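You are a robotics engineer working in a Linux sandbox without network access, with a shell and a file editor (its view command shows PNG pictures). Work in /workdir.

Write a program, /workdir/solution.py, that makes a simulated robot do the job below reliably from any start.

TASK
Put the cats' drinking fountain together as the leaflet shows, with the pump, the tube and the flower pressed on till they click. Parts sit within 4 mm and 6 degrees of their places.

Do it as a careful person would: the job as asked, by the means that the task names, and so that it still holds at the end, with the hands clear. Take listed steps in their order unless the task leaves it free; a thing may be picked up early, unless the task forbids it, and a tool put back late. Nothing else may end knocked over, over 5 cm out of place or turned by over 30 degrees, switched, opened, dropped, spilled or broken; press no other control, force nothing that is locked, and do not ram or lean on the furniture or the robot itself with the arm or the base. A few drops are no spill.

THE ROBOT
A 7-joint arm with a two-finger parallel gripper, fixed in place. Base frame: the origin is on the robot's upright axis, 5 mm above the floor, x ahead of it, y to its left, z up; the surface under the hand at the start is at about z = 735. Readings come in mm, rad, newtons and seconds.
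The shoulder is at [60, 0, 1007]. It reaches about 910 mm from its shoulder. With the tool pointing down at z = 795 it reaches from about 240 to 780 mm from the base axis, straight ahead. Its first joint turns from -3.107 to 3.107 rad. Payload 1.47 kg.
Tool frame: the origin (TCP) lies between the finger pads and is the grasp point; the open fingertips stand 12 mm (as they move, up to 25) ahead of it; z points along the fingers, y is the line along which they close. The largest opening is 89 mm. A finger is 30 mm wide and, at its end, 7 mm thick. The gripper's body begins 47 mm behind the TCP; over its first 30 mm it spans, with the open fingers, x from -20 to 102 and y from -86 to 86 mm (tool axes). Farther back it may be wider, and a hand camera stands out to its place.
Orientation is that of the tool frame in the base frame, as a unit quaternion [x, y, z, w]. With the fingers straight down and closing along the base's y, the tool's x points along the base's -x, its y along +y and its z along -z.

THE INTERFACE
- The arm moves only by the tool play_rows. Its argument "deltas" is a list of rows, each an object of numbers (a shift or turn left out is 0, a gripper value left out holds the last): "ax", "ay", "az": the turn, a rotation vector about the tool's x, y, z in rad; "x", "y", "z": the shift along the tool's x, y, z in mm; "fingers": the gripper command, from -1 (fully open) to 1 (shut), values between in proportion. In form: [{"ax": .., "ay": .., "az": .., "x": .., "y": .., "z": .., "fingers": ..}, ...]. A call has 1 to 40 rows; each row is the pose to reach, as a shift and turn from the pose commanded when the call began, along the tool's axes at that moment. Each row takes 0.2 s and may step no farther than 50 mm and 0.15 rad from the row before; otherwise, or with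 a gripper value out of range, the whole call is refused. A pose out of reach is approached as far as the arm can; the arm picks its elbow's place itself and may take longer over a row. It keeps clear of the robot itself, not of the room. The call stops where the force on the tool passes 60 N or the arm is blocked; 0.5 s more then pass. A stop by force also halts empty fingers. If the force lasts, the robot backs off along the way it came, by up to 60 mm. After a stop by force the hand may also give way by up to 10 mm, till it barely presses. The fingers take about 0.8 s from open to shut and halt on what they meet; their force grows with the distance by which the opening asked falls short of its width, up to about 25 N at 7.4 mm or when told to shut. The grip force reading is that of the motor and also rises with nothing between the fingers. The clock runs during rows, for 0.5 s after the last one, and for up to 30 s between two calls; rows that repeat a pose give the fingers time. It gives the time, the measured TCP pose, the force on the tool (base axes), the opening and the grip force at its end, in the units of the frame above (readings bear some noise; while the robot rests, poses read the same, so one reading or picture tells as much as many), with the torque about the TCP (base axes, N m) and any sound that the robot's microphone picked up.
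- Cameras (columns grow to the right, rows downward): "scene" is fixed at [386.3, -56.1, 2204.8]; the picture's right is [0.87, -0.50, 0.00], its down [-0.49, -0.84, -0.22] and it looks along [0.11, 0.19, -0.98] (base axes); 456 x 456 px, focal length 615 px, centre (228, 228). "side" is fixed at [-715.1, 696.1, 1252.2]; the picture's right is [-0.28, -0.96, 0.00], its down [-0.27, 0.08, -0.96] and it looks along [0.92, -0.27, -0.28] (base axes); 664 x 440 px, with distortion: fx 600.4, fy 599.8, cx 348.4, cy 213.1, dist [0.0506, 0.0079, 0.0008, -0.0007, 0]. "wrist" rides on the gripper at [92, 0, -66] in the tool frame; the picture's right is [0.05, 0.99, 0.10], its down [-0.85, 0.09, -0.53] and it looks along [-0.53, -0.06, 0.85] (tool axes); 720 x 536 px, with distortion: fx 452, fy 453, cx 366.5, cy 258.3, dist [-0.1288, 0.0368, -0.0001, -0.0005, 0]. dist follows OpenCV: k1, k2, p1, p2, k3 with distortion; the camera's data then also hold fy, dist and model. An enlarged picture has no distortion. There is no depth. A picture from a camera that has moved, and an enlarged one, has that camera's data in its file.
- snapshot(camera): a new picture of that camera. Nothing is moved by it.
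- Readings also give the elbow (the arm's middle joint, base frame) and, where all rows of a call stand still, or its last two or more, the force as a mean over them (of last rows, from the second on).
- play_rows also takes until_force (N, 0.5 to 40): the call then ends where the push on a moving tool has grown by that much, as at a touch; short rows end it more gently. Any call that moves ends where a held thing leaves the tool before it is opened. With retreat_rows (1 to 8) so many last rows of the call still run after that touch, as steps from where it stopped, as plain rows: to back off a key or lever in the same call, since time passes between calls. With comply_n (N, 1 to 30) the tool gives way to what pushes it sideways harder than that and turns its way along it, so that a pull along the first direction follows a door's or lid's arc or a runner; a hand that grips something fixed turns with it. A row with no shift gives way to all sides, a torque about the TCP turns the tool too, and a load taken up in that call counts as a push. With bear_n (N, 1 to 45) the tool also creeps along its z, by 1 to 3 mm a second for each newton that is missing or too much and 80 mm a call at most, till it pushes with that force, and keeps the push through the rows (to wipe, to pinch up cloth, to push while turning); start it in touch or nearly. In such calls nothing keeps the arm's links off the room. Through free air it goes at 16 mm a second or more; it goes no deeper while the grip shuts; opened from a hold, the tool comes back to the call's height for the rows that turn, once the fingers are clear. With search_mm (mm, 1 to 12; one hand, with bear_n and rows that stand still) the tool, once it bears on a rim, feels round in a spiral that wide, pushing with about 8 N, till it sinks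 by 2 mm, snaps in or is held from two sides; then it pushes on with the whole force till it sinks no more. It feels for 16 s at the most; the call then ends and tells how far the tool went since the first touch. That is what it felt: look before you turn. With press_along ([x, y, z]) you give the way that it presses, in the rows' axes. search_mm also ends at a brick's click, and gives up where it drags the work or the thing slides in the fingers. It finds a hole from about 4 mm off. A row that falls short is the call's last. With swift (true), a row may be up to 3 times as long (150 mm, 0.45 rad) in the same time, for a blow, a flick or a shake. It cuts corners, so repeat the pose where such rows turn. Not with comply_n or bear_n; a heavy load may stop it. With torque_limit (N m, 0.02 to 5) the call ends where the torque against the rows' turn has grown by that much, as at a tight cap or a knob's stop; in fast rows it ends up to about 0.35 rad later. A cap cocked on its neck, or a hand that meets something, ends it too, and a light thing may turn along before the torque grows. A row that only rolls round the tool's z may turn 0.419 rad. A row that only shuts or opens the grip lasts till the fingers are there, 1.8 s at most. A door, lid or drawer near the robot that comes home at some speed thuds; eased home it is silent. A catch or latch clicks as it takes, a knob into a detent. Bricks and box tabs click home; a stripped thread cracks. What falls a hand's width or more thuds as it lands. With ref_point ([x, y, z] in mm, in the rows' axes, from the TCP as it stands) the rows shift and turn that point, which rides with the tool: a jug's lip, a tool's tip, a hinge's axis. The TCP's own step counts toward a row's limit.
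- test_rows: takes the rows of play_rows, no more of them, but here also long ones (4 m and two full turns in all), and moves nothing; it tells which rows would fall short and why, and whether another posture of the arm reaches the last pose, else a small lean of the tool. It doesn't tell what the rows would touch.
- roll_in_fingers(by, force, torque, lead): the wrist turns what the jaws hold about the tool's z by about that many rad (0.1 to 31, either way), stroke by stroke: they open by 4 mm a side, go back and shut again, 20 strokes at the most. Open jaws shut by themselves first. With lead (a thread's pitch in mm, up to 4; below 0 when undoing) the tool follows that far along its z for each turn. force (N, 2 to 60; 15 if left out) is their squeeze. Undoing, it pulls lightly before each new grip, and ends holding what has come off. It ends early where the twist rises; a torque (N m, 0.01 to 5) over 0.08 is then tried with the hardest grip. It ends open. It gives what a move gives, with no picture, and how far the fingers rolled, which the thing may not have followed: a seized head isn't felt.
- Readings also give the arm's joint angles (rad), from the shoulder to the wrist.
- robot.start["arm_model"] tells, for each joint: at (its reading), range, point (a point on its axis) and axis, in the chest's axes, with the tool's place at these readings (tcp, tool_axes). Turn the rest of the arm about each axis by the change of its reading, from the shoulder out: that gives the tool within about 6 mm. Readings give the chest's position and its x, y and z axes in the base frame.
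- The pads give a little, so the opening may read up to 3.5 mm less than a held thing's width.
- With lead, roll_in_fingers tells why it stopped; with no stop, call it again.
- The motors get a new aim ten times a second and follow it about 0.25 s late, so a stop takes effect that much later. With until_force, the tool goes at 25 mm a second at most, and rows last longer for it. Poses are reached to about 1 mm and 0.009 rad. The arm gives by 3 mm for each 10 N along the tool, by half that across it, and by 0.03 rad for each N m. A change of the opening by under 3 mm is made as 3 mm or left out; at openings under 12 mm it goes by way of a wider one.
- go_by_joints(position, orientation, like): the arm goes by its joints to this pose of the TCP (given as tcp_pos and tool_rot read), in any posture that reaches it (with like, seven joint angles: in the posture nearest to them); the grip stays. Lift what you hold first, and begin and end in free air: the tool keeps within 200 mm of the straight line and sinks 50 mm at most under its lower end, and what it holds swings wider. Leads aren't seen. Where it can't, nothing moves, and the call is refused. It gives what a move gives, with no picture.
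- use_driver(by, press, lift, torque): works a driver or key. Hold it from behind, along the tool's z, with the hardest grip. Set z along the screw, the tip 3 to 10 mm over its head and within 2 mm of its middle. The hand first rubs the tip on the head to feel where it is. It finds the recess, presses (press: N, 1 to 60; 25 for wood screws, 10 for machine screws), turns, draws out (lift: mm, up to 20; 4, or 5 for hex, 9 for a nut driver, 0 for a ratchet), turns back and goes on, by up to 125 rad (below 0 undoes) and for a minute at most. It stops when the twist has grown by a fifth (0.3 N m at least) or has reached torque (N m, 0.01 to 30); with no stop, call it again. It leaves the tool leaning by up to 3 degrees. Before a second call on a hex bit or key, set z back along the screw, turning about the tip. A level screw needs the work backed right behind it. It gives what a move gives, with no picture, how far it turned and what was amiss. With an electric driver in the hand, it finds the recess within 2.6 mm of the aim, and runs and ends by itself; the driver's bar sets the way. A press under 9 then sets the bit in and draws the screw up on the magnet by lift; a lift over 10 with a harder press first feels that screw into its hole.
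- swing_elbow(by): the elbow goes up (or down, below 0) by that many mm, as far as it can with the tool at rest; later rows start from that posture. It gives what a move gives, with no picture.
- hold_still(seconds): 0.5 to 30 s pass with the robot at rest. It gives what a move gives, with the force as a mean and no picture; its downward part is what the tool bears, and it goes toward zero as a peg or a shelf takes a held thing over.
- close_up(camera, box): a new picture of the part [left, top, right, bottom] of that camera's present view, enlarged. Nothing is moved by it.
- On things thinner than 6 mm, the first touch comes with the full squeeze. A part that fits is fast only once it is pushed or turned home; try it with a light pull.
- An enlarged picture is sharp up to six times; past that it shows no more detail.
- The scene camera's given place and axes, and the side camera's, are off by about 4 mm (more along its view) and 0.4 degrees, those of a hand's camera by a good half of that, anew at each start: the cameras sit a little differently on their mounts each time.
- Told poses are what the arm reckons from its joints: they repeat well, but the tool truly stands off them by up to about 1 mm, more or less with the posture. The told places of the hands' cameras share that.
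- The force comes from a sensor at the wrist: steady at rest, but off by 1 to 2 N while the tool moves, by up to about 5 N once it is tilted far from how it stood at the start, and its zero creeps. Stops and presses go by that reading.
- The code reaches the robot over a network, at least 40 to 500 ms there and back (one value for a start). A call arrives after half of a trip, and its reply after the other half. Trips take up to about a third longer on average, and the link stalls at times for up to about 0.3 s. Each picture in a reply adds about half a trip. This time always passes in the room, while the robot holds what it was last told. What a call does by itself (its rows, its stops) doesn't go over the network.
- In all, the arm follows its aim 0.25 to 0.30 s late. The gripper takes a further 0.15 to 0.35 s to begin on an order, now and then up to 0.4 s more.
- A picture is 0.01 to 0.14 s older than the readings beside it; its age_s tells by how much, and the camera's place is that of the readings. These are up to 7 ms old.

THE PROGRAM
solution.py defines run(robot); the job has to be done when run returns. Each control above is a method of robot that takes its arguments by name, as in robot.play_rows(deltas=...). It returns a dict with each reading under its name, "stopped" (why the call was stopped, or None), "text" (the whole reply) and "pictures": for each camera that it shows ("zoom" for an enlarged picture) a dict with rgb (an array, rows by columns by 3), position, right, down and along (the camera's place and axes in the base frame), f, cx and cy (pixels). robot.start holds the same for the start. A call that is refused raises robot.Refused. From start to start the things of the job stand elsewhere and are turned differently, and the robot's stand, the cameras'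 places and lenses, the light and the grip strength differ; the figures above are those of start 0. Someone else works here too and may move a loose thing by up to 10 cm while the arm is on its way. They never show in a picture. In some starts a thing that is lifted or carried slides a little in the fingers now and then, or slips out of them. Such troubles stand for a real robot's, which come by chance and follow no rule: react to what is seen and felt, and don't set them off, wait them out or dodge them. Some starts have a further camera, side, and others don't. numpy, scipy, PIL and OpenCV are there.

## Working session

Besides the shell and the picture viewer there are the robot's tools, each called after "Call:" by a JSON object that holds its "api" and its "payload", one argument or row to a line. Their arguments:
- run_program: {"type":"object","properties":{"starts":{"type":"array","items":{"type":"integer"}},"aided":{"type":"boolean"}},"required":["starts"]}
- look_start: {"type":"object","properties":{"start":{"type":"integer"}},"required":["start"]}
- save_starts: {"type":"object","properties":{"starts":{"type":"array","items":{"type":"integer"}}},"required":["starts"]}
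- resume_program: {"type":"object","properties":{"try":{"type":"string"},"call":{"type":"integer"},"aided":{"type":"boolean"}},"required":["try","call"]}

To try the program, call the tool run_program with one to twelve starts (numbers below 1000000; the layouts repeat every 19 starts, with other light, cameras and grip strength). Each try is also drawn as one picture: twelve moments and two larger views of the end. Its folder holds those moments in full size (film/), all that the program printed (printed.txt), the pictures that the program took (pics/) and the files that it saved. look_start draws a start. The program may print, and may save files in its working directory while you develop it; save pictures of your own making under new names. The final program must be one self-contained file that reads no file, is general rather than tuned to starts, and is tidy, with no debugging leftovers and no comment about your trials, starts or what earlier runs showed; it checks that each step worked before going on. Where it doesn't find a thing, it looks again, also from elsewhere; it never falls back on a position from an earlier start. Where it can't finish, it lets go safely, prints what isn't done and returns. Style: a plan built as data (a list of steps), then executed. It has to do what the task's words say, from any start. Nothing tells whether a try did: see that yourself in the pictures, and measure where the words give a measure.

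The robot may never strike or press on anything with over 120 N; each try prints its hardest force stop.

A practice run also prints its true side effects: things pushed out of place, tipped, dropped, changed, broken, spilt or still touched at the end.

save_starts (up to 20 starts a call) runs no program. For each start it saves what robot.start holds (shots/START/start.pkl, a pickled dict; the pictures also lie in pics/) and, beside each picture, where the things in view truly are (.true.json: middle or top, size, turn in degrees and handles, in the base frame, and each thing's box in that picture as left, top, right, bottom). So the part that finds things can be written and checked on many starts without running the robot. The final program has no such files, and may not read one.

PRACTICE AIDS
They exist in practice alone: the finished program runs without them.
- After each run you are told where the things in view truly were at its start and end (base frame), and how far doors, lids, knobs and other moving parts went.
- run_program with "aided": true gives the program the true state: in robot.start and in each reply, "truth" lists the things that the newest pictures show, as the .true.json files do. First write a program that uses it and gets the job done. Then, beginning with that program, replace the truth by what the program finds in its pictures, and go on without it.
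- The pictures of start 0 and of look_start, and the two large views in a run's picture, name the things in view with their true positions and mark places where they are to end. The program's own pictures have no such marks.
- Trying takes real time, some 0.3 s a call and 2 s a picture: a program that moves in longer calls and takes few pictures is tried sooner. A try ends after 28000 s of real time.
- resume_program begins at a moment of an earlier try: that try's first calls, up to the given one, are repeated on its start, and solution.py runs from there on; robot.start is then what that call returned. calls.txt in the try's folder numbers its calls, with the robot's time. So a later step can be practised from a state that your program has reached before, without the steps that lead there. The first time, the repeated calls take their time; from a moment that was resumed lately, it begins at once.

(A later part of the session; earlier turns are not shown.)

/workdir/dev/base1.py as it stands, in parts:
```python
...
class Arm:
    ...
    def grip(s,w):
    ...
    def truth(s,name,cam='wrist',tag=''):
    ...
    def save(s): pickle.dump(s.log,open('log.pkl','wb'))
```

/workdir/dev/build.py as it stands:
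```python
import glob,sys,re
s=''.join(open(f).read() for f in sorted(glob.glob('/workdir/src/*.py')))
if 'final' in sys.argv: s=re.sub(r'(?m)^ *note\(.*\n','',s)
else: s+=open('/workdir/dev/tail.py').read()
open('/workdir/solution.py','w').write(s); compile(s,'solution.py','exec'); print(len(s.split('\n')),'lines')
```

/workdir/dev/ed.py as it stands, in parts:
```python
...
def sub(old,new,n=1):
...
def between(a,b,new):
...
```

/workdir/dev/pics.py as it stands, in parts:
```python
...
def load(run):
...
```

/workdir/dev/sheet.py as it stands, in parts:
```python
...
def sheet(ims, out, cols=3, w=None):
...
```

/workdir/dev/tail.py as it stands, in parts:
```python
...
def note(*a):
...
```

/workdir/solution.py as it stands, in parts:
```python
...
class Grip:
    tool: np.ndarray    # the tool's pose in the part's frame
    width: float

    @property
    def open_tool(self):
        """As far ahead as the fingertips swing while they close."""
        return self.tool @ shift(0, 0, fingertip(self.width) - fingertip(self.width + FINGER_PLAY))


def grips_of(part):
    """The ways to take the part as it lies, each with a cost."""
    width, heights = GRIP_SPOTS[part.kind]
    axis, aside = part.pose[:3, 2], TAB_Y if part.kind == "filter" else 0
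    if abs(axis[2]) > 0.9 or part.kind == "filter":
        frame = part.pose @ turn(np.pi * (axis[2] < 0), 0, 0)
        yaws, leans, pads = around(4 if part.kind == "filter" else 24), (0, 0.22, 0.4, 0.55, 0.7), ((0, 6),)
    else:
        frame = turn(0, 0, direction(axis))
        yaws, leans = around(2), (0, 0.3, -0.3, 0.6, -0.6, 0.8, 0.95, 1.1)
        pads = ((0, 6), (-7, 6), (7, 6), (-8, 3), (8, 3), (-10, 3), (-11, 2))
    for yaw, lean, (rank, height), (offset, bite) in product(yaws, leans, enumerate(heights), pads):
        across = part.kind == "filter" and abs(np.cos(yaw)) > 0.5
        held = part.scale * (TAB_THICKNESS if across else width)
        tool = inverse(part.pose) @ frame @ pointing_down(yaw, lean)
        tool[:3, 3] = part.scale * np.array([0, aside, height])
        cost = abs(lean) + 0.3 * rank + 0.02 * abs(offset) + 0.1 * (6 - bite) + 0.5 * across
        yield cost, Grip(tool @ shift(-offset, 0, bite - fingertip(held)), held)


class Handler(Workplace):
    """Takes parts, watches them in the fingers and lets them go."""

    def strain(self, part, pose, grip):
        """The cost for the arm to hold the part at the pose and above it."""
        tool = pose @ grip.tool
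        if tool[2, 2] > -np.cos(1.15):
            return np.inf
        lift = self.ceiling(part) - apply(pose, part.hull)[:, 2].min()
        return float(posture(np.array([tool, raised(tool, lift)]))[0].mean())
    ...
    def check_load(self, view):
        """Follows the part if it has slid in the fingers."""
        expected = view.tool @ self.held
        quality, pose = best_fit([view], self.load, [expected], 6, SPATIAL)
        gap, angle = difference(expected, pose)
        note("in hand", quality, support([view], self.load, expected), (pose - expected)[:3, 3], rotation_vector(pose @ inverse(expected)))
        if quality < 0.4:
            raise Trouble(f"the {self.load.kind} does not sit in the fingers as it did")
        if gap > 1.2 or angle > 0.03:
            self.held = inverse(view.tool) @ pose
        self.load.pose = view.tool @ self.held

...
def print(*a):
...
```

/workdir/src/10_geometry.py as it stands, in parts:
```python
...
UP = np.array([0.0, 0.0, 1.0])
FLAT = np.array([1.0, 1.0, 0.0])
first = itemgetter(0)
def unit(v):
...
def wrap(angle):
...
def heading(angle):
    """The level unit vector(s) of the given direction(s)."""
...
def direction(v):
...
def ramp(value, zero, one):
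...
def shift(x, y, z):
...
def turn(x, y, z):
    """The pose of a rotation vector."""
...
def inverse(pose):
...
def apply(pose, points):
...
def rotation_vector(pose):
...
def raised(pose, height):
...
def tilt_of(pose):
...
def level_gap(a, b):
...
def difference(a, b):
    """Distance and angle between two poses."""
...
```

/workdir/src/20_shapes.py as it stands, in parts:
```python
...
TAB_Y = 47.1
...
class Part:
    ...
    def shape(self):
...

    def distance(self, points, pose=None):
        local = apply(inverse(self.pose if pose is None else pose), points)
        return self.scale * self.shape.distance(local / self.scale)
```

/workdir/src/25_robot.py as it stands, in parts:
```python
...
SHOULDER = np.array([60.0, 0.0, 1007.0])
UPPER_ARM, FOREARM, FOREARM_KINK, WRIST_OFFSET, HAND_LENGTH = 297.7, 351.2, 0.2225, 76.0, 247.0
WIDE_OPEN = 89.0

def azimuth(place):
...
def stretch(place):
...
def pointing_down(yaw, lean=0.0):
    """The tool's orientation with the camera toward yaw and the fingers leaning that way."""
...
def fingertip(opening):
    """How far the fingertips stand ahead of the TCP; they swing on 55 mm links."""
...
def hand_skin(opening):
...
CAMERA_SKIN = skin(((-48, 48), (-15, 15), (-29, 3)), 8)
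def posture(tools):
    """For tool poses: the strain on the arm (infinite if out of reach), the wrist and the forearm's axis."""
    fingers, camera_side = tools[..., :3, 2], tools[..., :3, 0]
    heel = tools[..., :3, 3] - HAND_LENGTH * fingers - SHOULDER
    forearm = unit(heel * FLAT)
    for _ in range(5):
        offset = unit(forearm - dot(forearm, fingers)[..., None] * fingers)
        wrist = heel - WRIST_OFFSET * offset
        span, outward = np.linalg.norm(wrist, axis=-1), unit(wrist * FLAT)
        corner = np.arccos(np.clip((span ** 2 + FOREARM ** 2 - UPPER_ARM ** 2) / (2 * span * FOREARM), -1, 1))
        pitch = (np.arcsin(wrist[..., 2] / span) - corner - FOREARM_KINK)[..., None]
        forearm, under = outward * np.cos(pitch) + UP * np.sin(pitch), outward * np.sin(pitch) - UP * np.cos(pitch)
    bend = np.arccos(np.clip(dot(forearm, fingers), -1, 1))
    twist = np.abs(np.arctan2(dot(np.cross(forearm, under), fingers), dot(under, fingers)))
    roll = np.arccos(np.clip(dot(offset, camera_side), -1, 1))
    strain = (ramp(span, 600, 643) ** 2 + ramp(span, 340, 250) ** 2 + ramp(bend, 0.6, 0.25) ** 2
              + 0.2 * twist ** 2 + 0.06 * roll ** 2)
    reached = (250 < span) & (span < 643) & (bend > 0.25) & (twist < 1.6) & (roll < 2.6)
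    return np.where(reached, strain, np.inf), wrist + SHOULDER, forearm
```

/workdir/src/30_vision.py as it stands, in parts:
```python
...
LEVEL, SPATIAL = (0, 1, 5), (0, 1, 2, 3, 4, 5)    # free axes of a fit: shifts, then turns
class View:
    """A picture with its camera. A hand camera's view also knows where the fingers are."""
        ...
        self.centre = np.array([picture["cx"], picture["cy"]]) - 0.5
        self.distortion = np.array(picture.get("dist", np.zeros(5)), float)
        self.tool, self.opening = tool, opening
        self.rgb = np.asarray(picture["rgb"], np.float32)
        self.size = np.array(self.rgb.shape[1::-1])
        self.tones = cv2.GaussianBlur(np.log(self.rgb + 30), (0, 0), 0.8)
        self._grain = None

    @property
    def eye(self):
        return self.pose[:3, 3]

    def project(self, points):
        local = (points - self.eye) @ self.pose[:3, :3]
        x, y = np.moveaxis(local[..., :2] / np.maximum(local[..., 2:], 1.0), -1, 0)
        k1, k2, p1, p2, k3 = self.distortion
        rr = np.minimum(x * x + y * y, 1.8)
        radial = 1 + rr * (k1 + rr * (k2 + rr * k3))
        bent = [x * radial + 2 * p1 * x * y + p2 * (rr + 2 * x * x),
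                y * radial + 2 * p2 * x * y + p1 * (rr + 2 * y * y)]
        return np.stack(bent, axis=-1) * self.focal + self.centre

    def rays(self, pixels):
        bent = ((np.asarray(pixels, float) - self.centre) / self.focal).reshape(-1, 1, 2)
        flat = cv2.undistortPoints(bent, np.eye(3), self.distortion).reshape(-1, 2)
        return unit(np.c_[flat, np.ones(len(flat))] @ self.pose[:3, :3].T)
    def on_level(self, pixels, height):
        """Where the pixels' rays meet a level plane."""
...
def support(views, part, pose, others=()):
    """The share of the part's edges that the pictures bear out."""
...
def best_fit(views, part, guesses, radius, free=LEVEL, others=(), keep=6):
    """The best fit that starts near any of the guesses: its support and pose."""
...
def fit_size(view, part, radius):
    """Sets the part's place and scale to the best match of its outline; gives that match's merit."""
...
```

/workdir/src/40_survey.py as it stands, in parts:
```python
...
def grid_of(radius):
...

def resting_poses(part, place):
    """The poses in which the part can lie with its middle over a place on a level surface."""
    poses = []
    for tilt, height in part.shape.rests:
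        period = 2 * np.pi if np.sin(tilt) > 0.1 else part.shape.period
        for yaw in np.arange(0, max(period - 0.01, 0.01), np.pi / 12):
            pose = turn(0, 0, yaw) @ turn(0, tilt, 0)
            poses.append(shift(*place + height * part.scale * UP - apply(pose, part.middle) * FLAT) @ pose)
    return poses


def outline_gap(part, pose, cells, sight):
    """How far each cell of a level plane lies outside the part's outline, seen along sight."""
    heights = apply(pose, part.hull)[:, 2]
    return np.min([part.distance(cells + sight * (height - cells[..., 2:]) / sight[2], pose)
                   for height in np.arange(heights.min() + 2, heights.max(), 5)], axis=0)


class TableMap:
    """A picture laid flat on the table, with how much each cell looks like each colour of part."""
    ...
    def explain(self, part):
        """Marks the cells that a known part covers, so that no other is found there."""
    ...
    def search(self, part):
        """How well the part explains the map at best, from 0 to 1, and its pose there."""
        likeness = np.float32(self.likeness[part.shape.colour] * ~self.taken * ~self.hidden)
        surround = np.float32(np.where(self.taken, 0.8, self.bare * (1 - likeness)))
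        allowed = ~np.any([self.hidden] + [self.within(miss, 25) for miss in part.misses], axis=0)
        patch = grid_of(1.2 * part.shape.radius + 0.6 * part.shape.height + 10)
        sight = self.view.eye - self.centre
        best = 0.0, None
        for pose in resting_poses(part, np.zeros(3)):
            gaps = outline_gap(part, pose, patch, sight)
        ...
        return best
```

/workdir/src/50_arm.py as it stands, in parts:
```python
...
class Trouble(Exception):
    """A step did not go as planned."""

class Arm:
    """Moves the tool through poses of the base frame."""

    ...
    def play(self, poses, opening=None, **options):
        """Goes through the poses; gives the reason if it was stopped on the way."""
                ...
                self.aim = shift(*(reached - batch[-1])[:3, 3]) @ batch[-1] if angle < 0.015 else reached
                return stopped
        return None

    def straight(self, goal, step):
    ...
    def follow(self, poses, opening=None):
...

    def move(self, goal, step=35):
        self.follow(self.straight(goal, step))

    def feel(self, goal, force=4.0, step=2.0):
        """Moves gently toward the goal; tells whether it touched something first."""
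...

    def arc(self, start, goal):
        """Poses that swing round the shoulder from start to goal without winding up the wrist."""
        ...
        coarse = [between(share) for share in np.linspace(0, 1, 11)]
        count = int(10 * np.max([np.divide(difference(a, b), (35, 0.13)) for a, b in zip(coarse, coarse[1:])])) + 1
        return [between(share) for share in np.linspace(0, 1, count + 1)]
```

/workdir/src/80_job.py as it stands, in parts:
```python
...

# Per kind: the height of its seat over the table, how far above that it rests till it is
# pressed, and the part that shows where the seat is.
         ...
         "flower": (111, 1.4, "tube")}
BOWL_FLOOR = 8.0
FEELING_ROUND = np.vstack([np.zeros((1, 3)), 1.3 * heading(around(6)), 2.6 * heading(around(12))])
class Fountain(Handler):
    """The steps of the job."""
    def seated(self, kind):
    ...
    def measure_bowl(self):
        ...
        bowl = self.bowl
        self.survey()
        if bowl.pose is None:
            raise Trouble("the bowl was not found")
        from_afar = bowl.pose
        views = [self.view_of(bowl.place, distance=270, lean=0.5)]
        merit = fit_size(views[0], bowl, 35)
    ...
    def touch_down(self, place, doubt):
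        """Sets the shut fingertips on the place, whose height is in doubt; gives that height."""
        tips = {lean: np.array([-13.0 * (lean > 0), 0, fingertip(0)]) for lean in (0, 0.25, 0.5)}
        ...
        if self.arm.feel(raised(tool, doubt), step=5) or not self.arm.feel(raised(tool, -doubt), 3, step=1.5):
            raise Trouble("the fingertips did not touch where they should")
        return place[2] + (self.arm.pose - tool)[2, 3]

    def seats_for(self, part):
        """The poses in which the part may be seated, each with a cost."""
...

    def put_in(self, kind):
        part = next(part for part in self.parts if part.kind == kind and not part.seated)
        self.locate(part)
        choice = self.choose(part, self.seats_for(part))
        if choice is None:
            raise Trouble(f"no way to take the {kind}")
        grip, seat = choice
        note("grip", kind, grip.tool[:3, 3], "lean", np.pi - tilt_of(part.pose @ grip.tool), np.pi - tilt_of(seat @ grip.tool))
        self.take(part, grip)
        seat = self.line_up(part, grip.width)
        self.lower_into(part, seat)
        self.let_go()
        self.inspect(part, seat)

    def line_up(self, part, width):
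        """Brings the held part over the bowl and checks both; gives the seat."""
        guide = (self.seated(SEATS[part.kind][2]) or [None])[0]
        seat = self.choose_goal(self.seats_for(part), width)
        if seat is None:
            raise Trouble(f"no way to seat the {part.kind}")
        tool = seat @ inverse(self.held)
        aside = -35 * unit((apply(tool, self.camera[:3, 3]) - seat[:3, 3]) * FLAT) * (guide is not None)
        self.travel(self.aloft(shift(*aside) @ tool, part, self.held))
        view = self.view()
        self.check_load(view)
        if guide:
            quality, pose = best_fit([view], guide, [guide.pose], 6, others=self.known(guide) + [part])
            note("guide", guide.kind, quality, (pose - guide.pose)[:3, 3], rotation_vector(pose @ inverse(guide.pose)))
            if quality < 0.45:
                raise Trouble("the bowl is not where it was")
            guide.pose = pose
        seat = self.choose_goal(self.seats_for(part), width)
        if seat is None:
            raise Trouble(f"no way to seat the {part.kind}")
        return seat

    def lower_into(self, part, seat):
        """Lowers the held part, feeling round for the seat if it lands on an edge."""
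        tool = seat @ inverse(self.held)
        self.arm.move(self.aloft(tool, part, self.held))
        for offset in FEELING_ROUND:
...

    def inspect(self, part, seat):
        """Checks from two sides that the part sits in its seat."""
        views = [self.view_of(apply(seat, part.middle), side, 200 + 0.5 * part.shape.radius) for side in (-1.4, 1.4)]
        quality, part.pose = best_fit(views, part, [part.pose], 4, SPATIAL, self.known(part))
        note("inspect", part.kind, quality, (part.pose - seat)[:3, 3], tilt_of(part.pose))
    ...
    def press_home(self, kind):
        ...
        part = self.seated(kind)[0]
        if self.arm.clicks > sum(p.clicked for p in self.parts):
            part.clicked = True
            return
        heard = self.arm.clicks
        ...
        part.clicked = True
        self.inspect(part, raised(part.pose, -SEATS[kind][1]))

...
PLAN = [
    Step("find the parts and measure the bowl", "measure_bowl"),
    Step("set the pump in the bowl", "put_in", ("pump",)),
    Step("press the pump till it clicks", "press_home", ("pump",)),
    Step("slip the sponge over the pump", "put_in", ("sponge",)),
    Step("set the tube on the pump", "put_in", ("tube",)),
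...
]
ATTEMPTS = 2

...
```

View /workdir/pics/a.png

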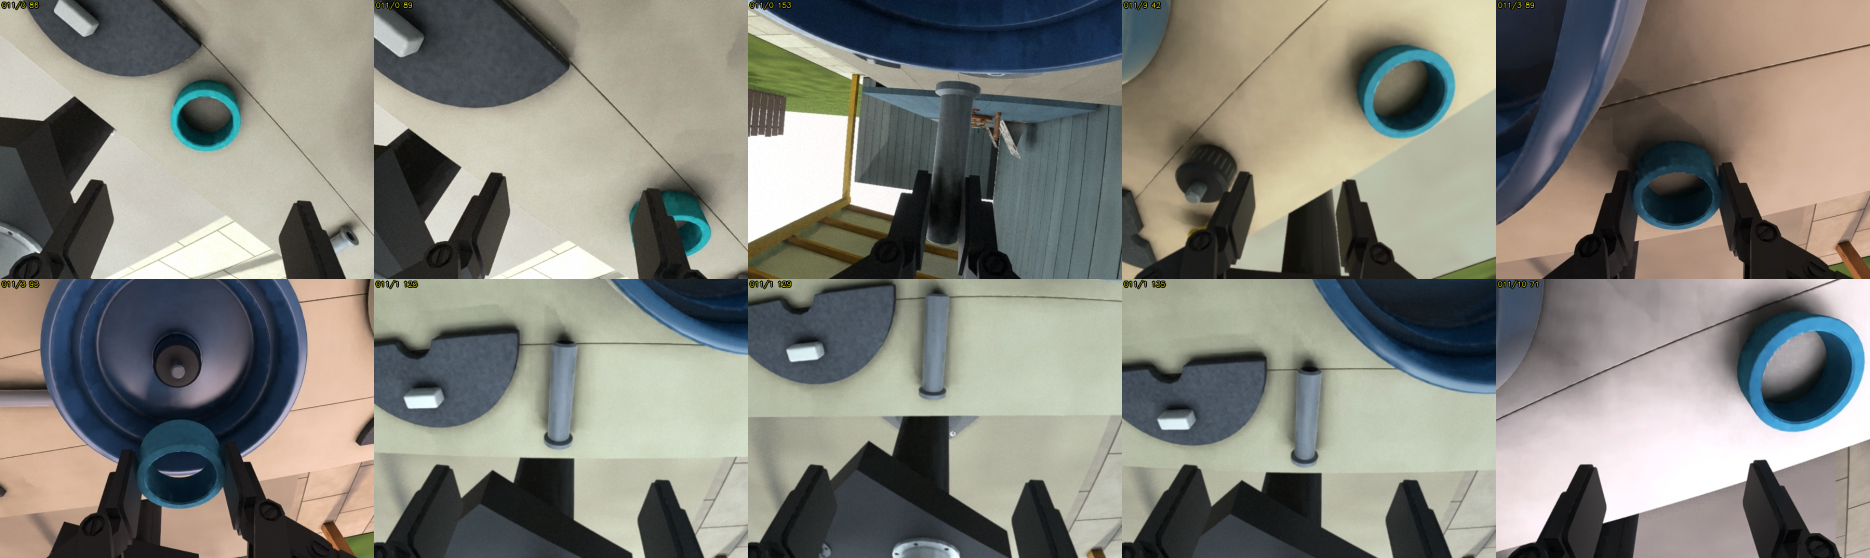

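```bash
cd /workdir && sed -n 84,90p runs/011_start3/calls.txt | cut -c1-150; cat dev/base1.py > solution.py; cat >> solution.py <<'E'
def run(robot):
    a=Arm(robot)
    for w in (54,50.8,47.6,44.4,41,30):
        a.grip(w); r=robot.hold_still(seconds=1); print(w,r['gripper_width'],r['finger_force']); a.truth('sponge')
    a.grip(64); a.truth('sponge'); robot.hold_still(seconds=2); a.truth('sponge')
    a.save()
E
```

```text
84 166.5 s play_rows
85 166.7 s snapshot
86 167.8 s play_rows
87 170.8 s play_rows
88 172.1 s play_rows
89 172.2 s snapshot
90 173.8 s play_rows
```

Call:
{"api": "resume_program", "payload": {
  "try": "011_start3",
  "call": 87,
  "aided": true
}}

```text
start 3: the program ran to its end; ended at 195 s after 22 calls; force stops 0; side effects: the hand isn't clear of wf sleeve; picture: runs/012_start3/film.png
truly, at the start (base frame, mm): fountain bowl middle [602.0, 188.0, 768.0], turned -37.0 degrees; sponge sleeve middle [530.0, 50.0, 743.0], turned 16.0 degrees; filter basket middle [443.0, 523.0, 745.0], turned -19.0 degrees; charcoal filter middle [283.0, 394.0, 744.0], turned -51.0 degrees; charcoal filter middle [704.0, -127.0, 744.0], turned -52.0 degrees; drinking dish middle [816.0, 11.0, 747.0], turned 28.0 degrees; fountain pump middle [628.0, -20.0, 753.0], turned 179.0 degrees; riser tube middle [487.0, 311.0, 742.0], turned -62.0 degrees; flower spout middle [625.0, 415.0, 745.0], turned 168.0 degrees
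truly, at the end (base frame, mm): fountain bowl middle [603.0, 189.0, 768.0], turned -37.0 degrees; sponge sleeve middle [531.0, 50.0, 743.0], turned 18.0 degrees; filter basket middle [443.0, 523.0, 745.0], turned -19.0 degrees; charcoal filter middle [283.0, 394.0, 744.0], turned -51.0 degrees; charcoal filter middle [704.0, -127.0, 744.0], turned -52.0 degrees; drinking dish middle [816.0, 11.0, 747.0], turned 28.0 degrees; fountain pump middle [603.0, 189.0, 760.0], turned -177.0 degrees; riser tube middle [487.0, 311.0, 742.0], turned -62.0 degrees; flower spout middle [625.0, 415.0, 745.0], turned 168.0 degrees
  t 172.1 1 [530.2, 49.8, 762.9] F [0.2, 0.3, 0.6] T [-0.05, 0.03, 0.0] w 53.9 0.0  
54 53.9 0.1
TRUTH  [('sponge sleeve', [530.0, 50.0, 743.0], 16.0, 0, [732.0, 754.0])]
  t 175.2 1 [530.3, 49.8, 763.2] F [0.1, 0.3, 1.2] T [-0.07, 0.01, 0.01] w 50.8 2.9  
50.8 50.8 2.7
TRUTH  [('sponge sleeve', [530.0, 50.0, 743.0], 16.0, 0, [732.0, 754.0])]
  t 178.9 1 [530.6, 49.8, 763.2] F [0.1, 0.3, 0.5] T [-0.05, 0.01, 0.0] w 46.7 0.1  
47.6 48.7 3.0
TRUTH  [('sponge sleeve', [531.0, 50.0, 743.0], 17.0, 0, [732.0, 754.0])]
  t 182.1 1 [530.7, 49.8, 763.3] F [0.1, 0.2, 1.5] T [-0.04, -0.03, 0.01] w 45.5 8.7  
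44.4 46.4 6.0
TRUTH  [('sponge sleeve', [531.0, 50.0, 743.0], 18.0, 0, [732.0, 754.0])]
  t 185.9 1 [531.0, 49.9, 763.4] F [0.4, 0.3, 2.8] T [-0.02, 0.02, 0.0] w 44.4 11.7  
41 43.5 11.4
TRUTH  [('sponge sleeve', [531.0, 50.0, 743.0], 18.0, 0, [732.0, 754.0])]
  t 188.7 1 [531.0, 49.8, 764.0] F [0.4, 0.2, 3.1] T [-0.06, 0.0, 0.0] w 39.7 22.9  
30 38.9 25.6
TRUTH  [('sponge sleeve', [531.0, 50.0, 743.0], 18.0, 0, [732.0, 754.0])]
  t 192.0 1 [530.8, 49.2, 763.0] F [-0.3, 0.6, 0.0] T [-0.11, -0.05, 0.01] w 64.1 0.0  
TRUTH  [('sponge sleeve', [531.0, 50.0, 743.0], 18.0, 0, [732.0, 754.0])]
TRUTH  [('sponge sleeve', [531.0, 50.0, 743.0], 18.0, 0, [732.0, 754.0])]
```

```bash
cd /workdir && cat > dev/v3.py <<'E'
from lib import *
L=pickle.load(open('runs/012_start3/log.pkl','rb'))
sheet([l['pic']['rgb'][240:470,230:470] for l in L],'pics/a.png',8)
E
python3 dev/v3.py
```

```text
(no output)
```

View /workdir/pics/a.png

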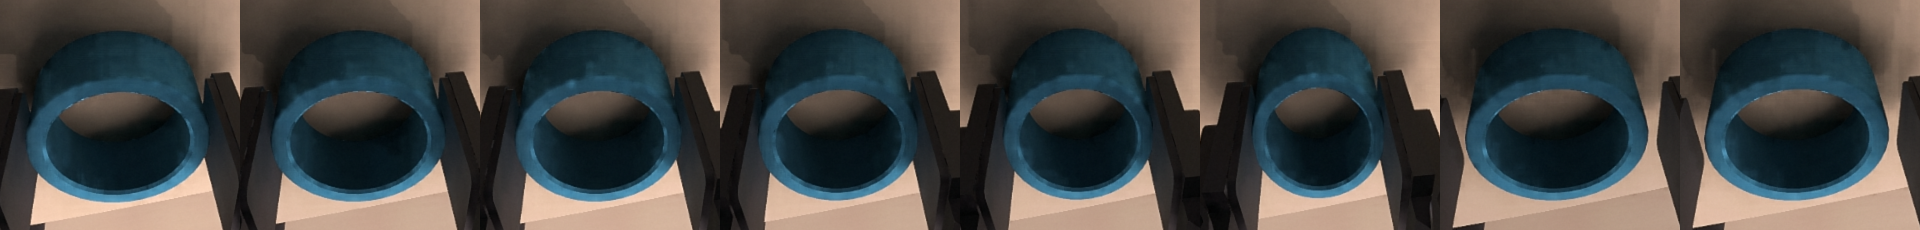

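```bash
cd /workdir && cat > src/60_cell.py <<'E'
# ---------------------------------------------------------------------------- the work place

ROUGH_TABLE_HEIGHT = 735.0
SURVEY_ORDER = ("bowl", "dish", "basket", "filter", "filter", "flower", "sponge", "pump", "tube")


def cheapest(options, extra_cost=lambda option: 0.0):
    """Of (cost, option) pairs, the one whose cost with the extra cost is least; (inf, None) if none will do."""
    best = np.inf, None
    for cost, option in sorted(options, key=first)[:600]:
        if cost >= best[0]:
            break
        best = min(best, (cost + extra_cost(option), option), key=first)
    return best


class Workplace:
    """What is known of the table and the parts, and the ways to look at them and move among them."""

    def __init__(self, robot):
        self.robot, self.arm = robot, Arm(robot)
        self.parts = [Part(kind) for kind in SURVEY_ORDER]
        self.bowl = self.parts[0]
        self.table = ROUGH_TABLE_HEIGHT
        self.camera = inverse(self.arm.pose) @ View(robot.start["pictures"]["wrist"]).pose
        self.camera_error, self.scene_error = np.eye(4), np.zeros(3)
        scene = View(robot.start["pictures"]["scene"])
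        self.centre = scene.on_level([scene.size / 2], self.table)[0]
        self.load, self.held = None, None   # the part in the fingers, and its pose in the tool frame

    def known(self, *but):
        return [part for part in self.parts if part.pose is not None and part not in (*but, self.load)]

    def on_table(self, place):
        return place * FLAT + self.table * UP

    # -- moving

    def hand(self, tool, opening):
        return apply(tool, np.vstack([hand_skin(round(opening)), apply(self.camera, CAMERA_SKIN)]))

    def crowding(self, tool, opening, parts):
        """The cost of how near the hand comes to the table and the parts; infinite if it touches."""
        points, joints = self.hand(tool, opening), wrist_joints(tool)
        if min(points[:, 2].min(), joints[:, 2].min() - JOINT_RADIUS) < self.table + 1:
            return np.inf
        cost = 0.0
        for part in parts:
            hull = apply(part.pose, part.hull)
            near = points[np.all((points > hull.min(0) - 14) & (points < hull.max(0) + 14), axis=1)]
            gap = min(part.distance(near).min(initial=14), part.distance(joints).min() - JOINT_RADIUS)
            if gap < 1.5:
                return np.inf
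            cost += 1.5 * ramp(gap, 14, 1.5) ** 3
        return cost

    def ceiling(self):
        """A height that passes over all the parts."""
        return max([part.top for part in self.known()] + [self.table + 85]) + 16

    def aloft(self, tool):
        """The tool's pose, raised to pass over the parts: over all, or with a load over those nearby."""
        points = np.vstack([self.hand(tool, self.arm.opening if self.load else 20),
                            wrist_joints(tool) - JOINT_RADIUS * UP])
        if not self.load:
            return raised(tool, max(self.ceiling() - points[:, 2].min(), 0))
        hull = self.load.hull
        points = np.vstack([points, apply(tool @ self.held, np.vstack([hull, hull * [0.4, 0.4, 1]]))])
        lift = self.table + (25 if len(self.known()) == len(self.parts) - 1 else 100) - points[:, 2].min()
        for part in self.known():
            near = np.linalg.norm((points - part.place) * FLAT, axis=1) < part.extent + 45
            lift = max(lift, part.top + 16 - points[near, 2].min(initial=np.inf))
        return raised(tool, max(lift, 0))

    def travel(self, goal, opening=None):
        """Up, over and down to the goal."""
        if level_gap(self.arm.aim, goal) > 5 or difference(self.arm.aim, goal)[1] > 0.05:
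            path = [self.aloft(pose) for pose in self.arm.arc(self.arm.aim, goal, 25 if self.load else 35)]
            heights, index = np.array(path)[:, 2, 3], np.arange(len(path))
            smooth = (heights - 25 * np.abs(index[:, None] - index)).max(1)
            path = [raised(pose, lift) for pose, lift in zip(path, smooth - heights)]
            self.arm.move(path[0])
            self.arm.follow(path[1:], opening)
        self.arm.move(goal)
        if opening is not None and abs(opening - self.arm.opening) > 3:
            self.arm.grip(opening)

    # -- looking

    def view(self):
        picture = self.robot.snapshot(camera="wrist")["pictures"]["wrist"]
        return View(picture, self.camera_error, self.arm.pose, self.arm.opening)

    def view_of(self, place, side=0.0, distance=230, lean=0.0):
        """Takes the hand camera to a view of the place; side is its turn away from the far side."""
        options = []
        for turned, leaning, above in product(around(24), (0, 0.25, 0.5, 0.7), (0.08, 0.3)):
            sight = self.camera[:3, :3] @ [0, -np.sin(above), np.cos(above)]
            tool = (shift(*place) @ pointing_down(azimuth(place) + side + turned, leaning)
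                    @ shift(*-self.camera[:3, 3] - distance * sight))
            sight = tool[:3, :3] @ sight
            tool = shift(*sight / sight[2] * (self.aloft(tool) - tool)[2, 3]) @ tool
            cost = abs(wrap(turned)) + 2 * abs(leaning - lean) + 3 * (0.3 - above if self.load else above)
            options.append((cost + 0.5 * posture(tool)[0], tool))
        _, tool = cheapest(options)
        if tool is None:
            raise Trouble("the hand camera cannot get near enough")
        self.travel(self.aloft(tool), None if self.load else WIDE_OPEN)
        return self.view()

    def park(self):
        """Swings the arm aside, clear of the parts and of the scene camera's view."""
        bearing = azimuth(self.centre) - 1.5
        self.travel(shift(*SHOULDER + 420 * heading(bearing) - 50 * UP) @ pointing_down(bearing))

    def scene_view(self):
        self.park()
        view = View(self.robot.snapshot(camera="scene")["pictures"]["scene"])
        view.pose = shift(*self.scene_error) @ view.pose
        return view

    def spot(self, view, centre, wanted):
        """Looks for the wanted parts in a view from afar; those that do not show become unknown."""
        table = TableMap(view, self.on_table(centre))
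        for part in self.known(*wanted):
            table.explain(part)
        for part in wanted:
            merit, part.pose = table.search(part)
            note("spot", part.kind, merit, part.pose is not None and part.place)
            if merit < 0.25:
                part.pose = None
                continue
            if part is self.bowl:
                fit_size(view, part, 30)
                self.rescale()
            part.pose = best_fit([view], part, [part.pose], 0.25 * part.shape.radius, keep=1)[1]
            table.explain(part)

    def survey(self, needed):
        """Finds the loose parts in the scene camera's picture, and the needed one from the hand's if not."""
        self.spot(self.scene_view(), self.centre, [part for part in self.parts if not part.seated])
        for aside in (-0.55, 0, 0.55):
            if needed.pose is None:
                centre = self.on_table(SHOULDER + 560 * heading(azimuth(self.centre) + aside))
                self.spot(self.view_of(centre, distance=460, lean=0.5), centre, [needed])

    def rescale(self):
        for part in self.parts:
            part.scale = self.bowl.scale

    def locate(self, part):
        """Finds a loose part's exact pose with the hand camera."""
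        for _ in range(4):
            if part.pose is None:
                self.survey(part)
            if part.pose is None:
                break
            place = self.on_table(part.place)
            part.pose = None
            part.misses.append(place)
            view = self.view_of(place + 15 * UP, distance=200 + 0.6 * part.shape.radius)
            quality, pose = best_fit([view], part, resting_poses(part, place, 90), 22, others=self.known())
            note("locate", part.kind, quality, pose[:3, 3], tilt_of(pose))
            if quality > 0.6:
                part.pose = pose
                break
        part.misses.clear()
        if part.pose is None:
            raise Trouble(f"the {part.kind} was not found")


E
cat > src/70_handling.py <<'E'
# ---------------------------------------------------------------------------- taking and placing parts

# Per kind: the width between the pads, and the heights at which to take it, the best first.
GRIP_SPOTS = {"pump": (44, (16, 20, 24)), "sponge": (58, (16, 20)), "tube": (18, (66, 58, 44)),
              "basket": (30, (18, 23)), "filter": (28, (19.5, 23)), "dish": (31, (22, 26)),
              "flower": (52, (18, 22))}
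TAB_THICKNESS = 12
FINGER_PLAY = 10.0      # how much wider than a part the fingers open
SQUEEZE = {"sponge": 7.0}


@dataclass
class Grip:
    tool: np.ndarray    # the tool's pose in the part's frame
    width: float


def grips_of(part):
    """The ways to take the part as it lies, each with a cost."""
    width, heights = GRIP_SPOTS[part.kind]
    axis, is_filter = part.pose[:3, 2], part.kind == "filter"
    if abs(axis[2]) > 0.85 or is_filter:
        frame = part.pose @ turn(np.pi * (axis[2] < 0), 0, 0)
        yaws, leans, pads = around(4 if is_filter else 24), (0, 0.22, 0.4, 0.55, 0.7), ((0, 6),)
    else:
        frame = turn(0, 0, direction(axis))
        yaws, leans = around(2), (0, 0.3, -0.3, 0.6, -0.6, 0.8, 0.95, 1.1)
        pads = ((0, 6), (-7, 6), (7, 6), (-8, 3), (8, 3), (-10, 3), (-11, 2))
    for yaw, lean, (rank, height), (offset, bite) in product(yaws, leans, enumerate(heights), pads):
        across = is_filter and abs(np.cos(yaw)) > 0.5
        held = part.scale * (TAB_THICKNESS if across else width)
        tool = inverse(part.pose) @ frame @ pointing_down(yaw, lean)
        tool[:3, 3] = part.scale * np.array([0, TAB_Y * is_filter, height])
        cost = 0.3 * rank + 0.02 * abs(offset) + 0.05 * (6 - bite) + 0.5 * across
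        yield cost, Grip(tool @ shift(-offset, 0, bite - fingertip(held)), held)


class Handler(Workplace):
    """Takes parts, watches them in the fingers and lets them go."""

    def __init__(self, robot):
        super().__init__(robot)
        self.width = 0.0        # of the load, between the pads
        self.worktop = None     # outline of the area that is known to be table

    # -- choosing

    def strain(self, tools):
        """The cost for the arm to work at each tool pose and to rise from it."""
        lean = np.arccos(np.clip(-tools[..., 2, 2], -1, 1))
        above = tools.copy()
        above[..., 2, 3] = np.maximum(self.ceiling() + 40, tools[..., 2, 3] + 65)
        return np.where(lean < 1.15, lean ** 2 + 0.5 * (lean + posture(tools)[0] + posture(above)[0]), np.inf)

    def tightness(self, pose, grip, parts):
        """The crowding of the hand, from open to shut, round a part at the pose."""
        opening = grip.width + FINGER_PLAY
        return self.crowding(pose @ grip.tool @ shift(0, 0, fingertip(grip.width) - fingertip(opening)), opening, parts)

    def choose_grip(self, part, pose, goals):
        """The cost of the best way to take the part from the pose to one of the goals, and its grip."""
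        lying, others = Part(part.kind, pose, part.scale), self.known(part)
        costs, grips = zip(*grips_of(lying))
        costs = costs + self.strain(pose @ np.array([grip.tool for grip in grips]))
        picks = [(cost + self.tightness(pose, grip, others + [lying]), grip)
                 for cost, grip in zip(costs, grips) if cost < np.inf]
        pairs = [(cost + more, (goal, grip)) for cost, grip in sorted(picks, key=first)[:80] if cost < np.inf
                 for more, goal in self.rate_goals(goals, grip)]
        cost, pair = cheapest(pairs, lambda pair: self.tightness(*pair, others))
        return cost, pair and pair[1]

    def rate_goals(self, goals, grip):
        strains = self.strain(np.array([goal for _, goal in goals]).reshape(-1, 4, 4) @ grip.tool)
        return [(cost + strain, goal) for (cost, goal), strain in zip(goals, strains)]

    def choose_goal(self, goals):
        """The best of the (cost, pose) goals for the load as it sits in the fingers now."""
        grip = Grip(inverse(self.held), self.width)
        rated = [(cost + 0.1 * difference(goal @ grip.tool, self.arm.aim)[1], goal)
                 for cost, goal in self.rate_goals(goals, grip)]
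        _, goal = cheapest(rated, lambda goal: self.tightness(goal, grip, self.known()))
        if goal is None:
            raise Trouble(f"the {self.load.kind} cannot be placed as it is held")
        return goal

    def free_spots(self, part, count):
        """Places on the table, apart from each other, with room for the part and the hand."""
        cells = (grid_of(500)[::8, ::8] + self.on_table(self.bowl.place)).reshape(-1, 3)
        room = np.min([np.linalg.norm((cells - other.place) * FLAT, axis=1) - other.extent
                       for other in self.known(part)], axis=0) - part.extent
        inset = np.array([cv2.pointPolygonTest(self.worktop, cell[:2].tolist(), True) for cell in cells])
        cost = (ramp(room, 120, 0) ** 2 + 5 * ramp(room, 10, -60) + 5 * ramp(inset - part.extent, 15, -60)
                + np.abs(stretch(cells) - 520) / 300 + 5 * (stretch(cells) > stretch(self.bowl.place)))
        spots = []
        for _ in range(count):
            spots.append(cells[cost.argmin()])
            cost[np.linalg.norm(cells - spots[-1], axis=1) < 80] = np.inf
        return spots

    # -- taking

    def take(self, part, grip):
        """Comes down on the part, checking on the way that it still lies there, grips it and lifts it."""
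        self.travel(self.aloft(raised(part.pose @ grip.tool, 45)), WIDE_OPEN)
        self.confirm(part)
        self.arm.grip(grip.width + FINGER_PLAY)
        self.reach_down(part, raised(part.pose @ grip.tool, 30), 5)
        self.confirm(part)
        self.reach_down(part, part.pose @ grip.tool, 3)
        squeeze = SQUEEZE.get(part.kind)
        self.arm.grip(grip.width - (squeeze or 12))
        note("gripped", part.kind, self.arm.opening, grip.width, self.arm.reading["finger_force"])
        self.load, self.held, self.width = part, inverse(grip.tool), grip.width
        if abs(self.arm.opening + (squeeze or 0) - grip.width) > 4.5 or not self.load_seen(self.view()):
            self.let_go()
            raise Trouble(f"the fingers did not close on the {part.kind}")
        if self.arm.feel(raised(self.arm.aim, 20), force=9, step=4):
            self.let_go()
            raise Trouble(f"the {part.kind} did not come up")

    def reach_down(self, part, tool, step):
        self.arm.move(raised(tool, (self.arm.aim - tool)[2, 3]))
        if self.arm.feel(tool, step=step) and (self.arm.pose - tool)[2, 3] > 2:
            self.rise()
            raise Trouble(f"the hand met something on its way to the {part.kind}")

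    def confirm(self, part):
        quality, pose = best_fit([self.view()], part, [part.pose], 4, others=self.known(part))
        note("confirm", part.kind, quality, (pose - part.pose)[:3, 3])
        part.pose = pose
        if quality < 0.45:
            self.rise()
            part.pose = None
            raise Trouble(f"the {part.kind} no longer lies where it did")

    def load_seen(self, view):
        """Whether the load shows in the fingers; follows it if it has slid."""
        squash = np.diag([1, self.arm.opening / self.width if self.load.kind in SQUEEZE else 1, 1, 1])
        expected = view.tool @ squash @ self.held
        quality, pose = best_fit([view], self.load, [expected], 3, SPATIAL)
        if quality < 0.75:
            pivot = shift(0, 0, fingertip(view.opening) - 8)
            guesses = [view.tool @ shift(0, 0, slid) @ pivot @ turn(0, tipped, 0) @ inverse(pivot) @ squash @ self.held
                       for slid in np.arange(-6, 13, 3) for tipped in np.arange(-0.3, 0.31, 0.05)]
            quality, pose = max((quality + 0.05, pose), best_fit([view], self.load, guesses, 10, SPATIAL), key=first)
        self.load.pose = pose @ inverse(expected) @ view.tool @ self.held
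        note("in hand", quality, support([view], self.load, expected), (inverse(view.tool) @ self.load.pose - self.held)[:3, 3], view.tool[:3, :3].T @ rotation_vector(pose @ inverse(expected)))
        if quality > 0.45:
            self.held = inverse(view.tool) @ self.load.pose
        return quality > 0.45

    def watch_load(self, view):
        if not self.load_seen(view):
            raise Trouble(f"the {self.load.kind} does not sit in the fingers as it did")

    # -- putting down

    def rise(self):
        self.arm.move(self.aloft(raised(self.arm.aim, 5)), step=15)

    def let_go(self):
        self.load.pose = self.arm.pose @ self.held
        self.load = None
        self.arm.grip(self.width + FINGER_PLAY)
        self.rise()

    def put_down(self, goals=None):
        """Sets the load on the table: in one of the goals, or else wherever there is room."""
        part = self.load
        self.rise()
        goals = goals or [(0.3 * rank + 0.3 * tilt_of(pose) * (part.kind != "tube"), pose)
                          for rank, spot in enumerate(self.free_spots(part, 3)) for pose in spun(part, spot)]
        self.travel(self.aloft(self.choose_goal(goals) @ inverse(self.held)))
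        self.load_seen(self.view())
        tool = self.choose_goal(goals) @ inverse(self.held)
        self.travel(self.aloft(tool))
        self.arm.feel(raised(tool, -4), force=3)
        self.let_go()

    def touch_down(self, place, doubt):
        """Sets the shut fingertips on the place, whose height is in doubt; gives that height."""
        tools = np.array([shift(*place) @ pointing_down(yaw, lean) @ shift(13.0 * (lean > 0), 0, -fingertip(0))
                          for yaw in around(24) for lean in (0, 0.25, 0.5, 0.7)])
        _, tool = cheapest(list(zip(self.strain(tools) + (tools[:, 2, 2] > -0.99), tools)))
        if tool is None:
            raise Trouble("the place to touch is out of reach")
        self.travel(self.aloft(raised(tool, doubt)), 0)
        if self.arm.feel(raised(tool, doubt), step=5) or not self.arm.feel(raised(tool, -doubt), 3, step=1.5):
            self.rise()
            raise Trouble("the fingertips did not touch where they should")
        return place[2] + (self.arm.pose - tool)[2, 3]

    def draw_nearer(self, part):
        """Slides a flat part toward the robot under the fingertips."""
        def hindrance(way):
            gaps = [np.linalg.norm((part.place + way - other.place) * FLAT) - other.extent - part.extent
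                    for other in self.known(part)]
            return stretch(part.place + way) + 3 * max(5 - min(gaps), 0)

        way = min((length * heading(yaw) for yaw in around(24) for length in (45, 90)), key=hindrance)
        angles = np.array([0.5, np.pi - 0.5]) if part.kind == "filter" else around(16)
        contacts = apply(part.pose, part.scale * (0.68 * part.shape.radius * heading(angles) + 9 * UP))
        self.touch_down(max(contacts, key=lambda contact: contact @ unit(way) - stretch(contact)), 10)
        self.arm.play([self.arm.aim] * 3 + self.arm.straight(shift(*way) @ self.arm.aim, 5), bear_n=4)
        self.rise()
        part.pose = None

    def rearrange(self, part, goals):
        """Lays the part elsewhere on the table, so that from there it can be taken to a goal."""
        stages = [(self.choose_grip(part, pose, goals)[0] + 0.5 * rank, pose)
                  for rank, spot in enumerate(self.free_spots(part, 2)) for pose in resting_poses(part, spot, 12)]
        stages = [(cost, pose @ turn(0, 0, spin)) for cost, pose in stages
                  for spin in (0, *([] if part.kind == "filter" else around(24)[1:]))]
        _, grip = self.choose_grip(part, part.pose, stages)
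        if grip:
            self.take(part, grip)
            self.put_down(stages)
        elif part.shape.radius > 50 and stretch(part.place) > 700:
            self.draw_nearer(part)
        else:
            raise Trouble(f"the {part.kind} cannot be taken as it lies")


E
cd dev && python3 - <<'E'
from ed import *
between("def resting_poses(","def outline_gap",'''def resting_poses(part, place, turns=24):
    """The poses in which the part can lie with its middle over a place on a level surface."""
    poses = []
    for tilt, height in part.shape.rests:
        period = 2 * np.pi if np.sin(tilt) > 0.1 else part.shape.period
        for yaw in np.arange(0, max(period - 0.01, 0.01), 2 * np.pi / turns):
            pose = turn(0, 0, yaw) @ turn(0, tilt, 0)
            poses.append(shift(*place + height * part.scale * UP - apply(pose, part.middle) * FLAT) @ pose)
    return poses


def spun(part, place):
    """The resting poses at the place, each also turned about the part's own axis."""
    return [pose @ turn(0, 0, spin) for pose in resting_poses(part, place, 12)
            for spin in around(1 if part.kind == "filter" else 24)]


''')
sub('''    def distance(self, points, pose=None):''','''    @property
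    def top(self):
        return apply(self.pose, self.hull)[:, 2].max()

    @property
    def extent(self):
        """How far it reaches from its middle, seen from above."""
        return np.linalg.norm((apply(self.pose, self.hull) - self.place) * FLAT, axis=1).max()

    def distance(self, points, pose=None):''')
sub('''    return np.where(reached, strain, np.inf), wrist + SHOULDER, forearm
''','''    return np.where(reached, strain, np.inf), wrist + SHOULDER, forearm


def wrist_joints(tool):
    """The middles of balls that enclose the wrist and the end of the forearm."""
    _, wrist, forearm = posture(tool)
    return np.vstack([apply(tool, np.outer([-175, -215, -HAND_LENGTH], UP)), wrist, wrist - 80 * forearm])
''')
sub("WIDE_OPEN = 89.0","JOINT_RADIUS, WIDE_OPEN = 60.0, 89.0")
sub("def arc(self, start, goal):","def arc(self, start, goal, step):")
sub("(35, 0.13))","(step, 0.13))")
sub('''    def move(self, goal, step=35):
        self.follow(self.straight(goal, step))''','''    def move(self, goal, step=25):
        if np.any(np.greater(difference(self.aim, goal), (0.2, 0.002))):
            self.follow(self.straight(goal, step))''')
sub('''                return stopped
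        return None''','''                if "left the tool" in stopped:
                    raise Slipped("the part slipped out of the fingers")
                return stopped
        return None''')
sub('''class Arm:''','''class Slipped(Trouble):
    """The load has left the fingers."""


class Arm:''')
sub("allowed = ~np.any([self.hidden] +","allowed = ~np.any([self.hidden, np.abs(stretch(self.cells) - 600) > 380] +")
between("# Per kind: the height of its seat","BOWL_FLOOR",'''# Per kind: the height of its seat over the table, how far above that it is guided well enough
# to be let go, and the part that shows where the seat is.
SEATS = {"pump": (8, 3.6, "bowl"), "sponge": (14, 26, "pump"), "tube": (38, 8, "pump"),
         "basket": (46, 12, None), "filter": (50.6, 5, "basket"), "dish": (72.5, 3.5, None),
         "flower": (111, 7, "tube")}
''')
sub("        self.survey()\n        if bowl.pose is None:","        self.survey(bowl)\n        if bowl.pose is None:")
sub("        from_afar = bowl.pose\n","")
between("        self.survey()\n\n    def touch_down","    def seats_for",'''        self.spot(self.scene_view(), self.centre, self.parts[1:])
        feet = np.vstack([apply(part.pose, part.hull)[:, :2] for part in self.known()])
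        self.worktop = cv2.convexHull(np.float32(feet))

''')
between("    def put_in(self","    def inspect(",'''    def put_in(self, kind):
        part = next(part for part in self.parts if part.kind == kind and not part.seated)
        for _ in range(3):
            self.locate(part)
            cost, grip = self.choose_grip(part, part.pose, self.seats_for(part))
            if grip:
                break
            print("rearranging", kind)
            self.rearrange(part, self.seats_for(part))
        else:
            raise Trouble(f"the {kind} does not lie so that it can be put in")
        note("grip", kind, cost, grip.tool[:3, 3], "lean", np.pi - tilt_of(part.pose @ grip.tool), np.pi - tilt_of(grip.tool))
        heard = self.arm.clicks
        self.take(part, grip)
        seat = self.line_up(part)
        self.lower_into(part, seat)
        self.let_go()
        part.clicked = self.arm.clicks > heard
        self.inspect(part, seat)

    def line_up(self, part):
        """Checks where the seat is, brings the held part over it and checks that too; gives the seat."""
        for guide in self.seated(SEATS[part.kind][2]):
            seat = self.choose_goal(self.seats_for(part))
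            camera_side = direction((seat @ inverse(self.held))[:, 0]) - azimuth(guide.place)
            view = self.view_of(guide.place, camera_side, 190)
            self.watch_load(view)
            quality, pose = best_fit([view], guide, [guide.pose], 2, others=self.known(guide) + [part])
            note("guide", guide.kind, quality, (pose - guide.pose)[:3, 3], rotation_vector(pose @ inverse(guide.pose)))
            if quality < 0.45:
                raise Trouble("the bowl is not where it was")
            guide.pose = pose
        self.travel(self.aloft(self.choose_goal(self.seats_for(part)) @ inverse(self.held)))
        self.watch_load(self.view())
        seat = self.choose_goal(self.seats_for(part))
        self.travel(self.aloft(seat @ inverse(self.held)))
        return seat

    def lower_into(self, part, seat):
        """Lowers the held part, feeling round for the seat if it lands on an edge."""
        tool = seat @ inverse(self.held)
        for offset in FEELING_ROUND:
            goal = shift(*offset) @ tool
            self.arm.move(raised(goal, (self.arm.aim - goal)[2, 3]))
            touched = self.arm.feel(raised(goal, -4), force=5)
            proud = (self.arm.pose - tool)[2, 3]
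            note("lowered", part.kind, offset, touched, (self.arm.pose - tool)[:3, 3], self.arm.force, self.arm.clicks)
            if proud < SEATS[part.kind][1] * part.scale:
                return
            self.arm.move(raised(self.arm.aim, 3))
        raise Trouble(f"the {part.kind} did not sink into its seat")

    def recover(self, trouble):
        """Frees the hand after a step went wrong."""
        if isinstance(trouble, Slipped) and self.load:
            part = self.load
            self.let_go()
            part.pose = None
        elif self.load:
            self.put_down()

''')
sub("best_fit(views, part, [part.pose], 4, SPATIAL","best_fit(views, part, [raised(part.pose, (seat - part.pose)[2, 3])], 4, SPATIAL")
sub('''        if self.arm.clicks > sum(p.clicked for p in self.parts):
            part.clicked = True
            return''','''        if part.clicked:
            return''')
sub("raised(part.pose, -SEATS[kind][1])","raised(part.pose, -1.5)")
between("ATTEMPTS = 2",None,'''ATTEMPTS = 4


def run(robot):
    fountain = Fountain(robot)
    for step in PLAN:
        trouble = None
        for _ in range(ATTEMPTS):
            try:
                if trouble:
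                    fountain.recover(trouble)
                getattr(fountain, step.action)(*step.arguments)
                print("done:", step.goal)
                break
            except Trouble as error:
                trouble = error
                print("trouble:", trouble)
        else:
            return
''')
E
cd .. && python3 dev/build.py
```

```text
1403 lines
```

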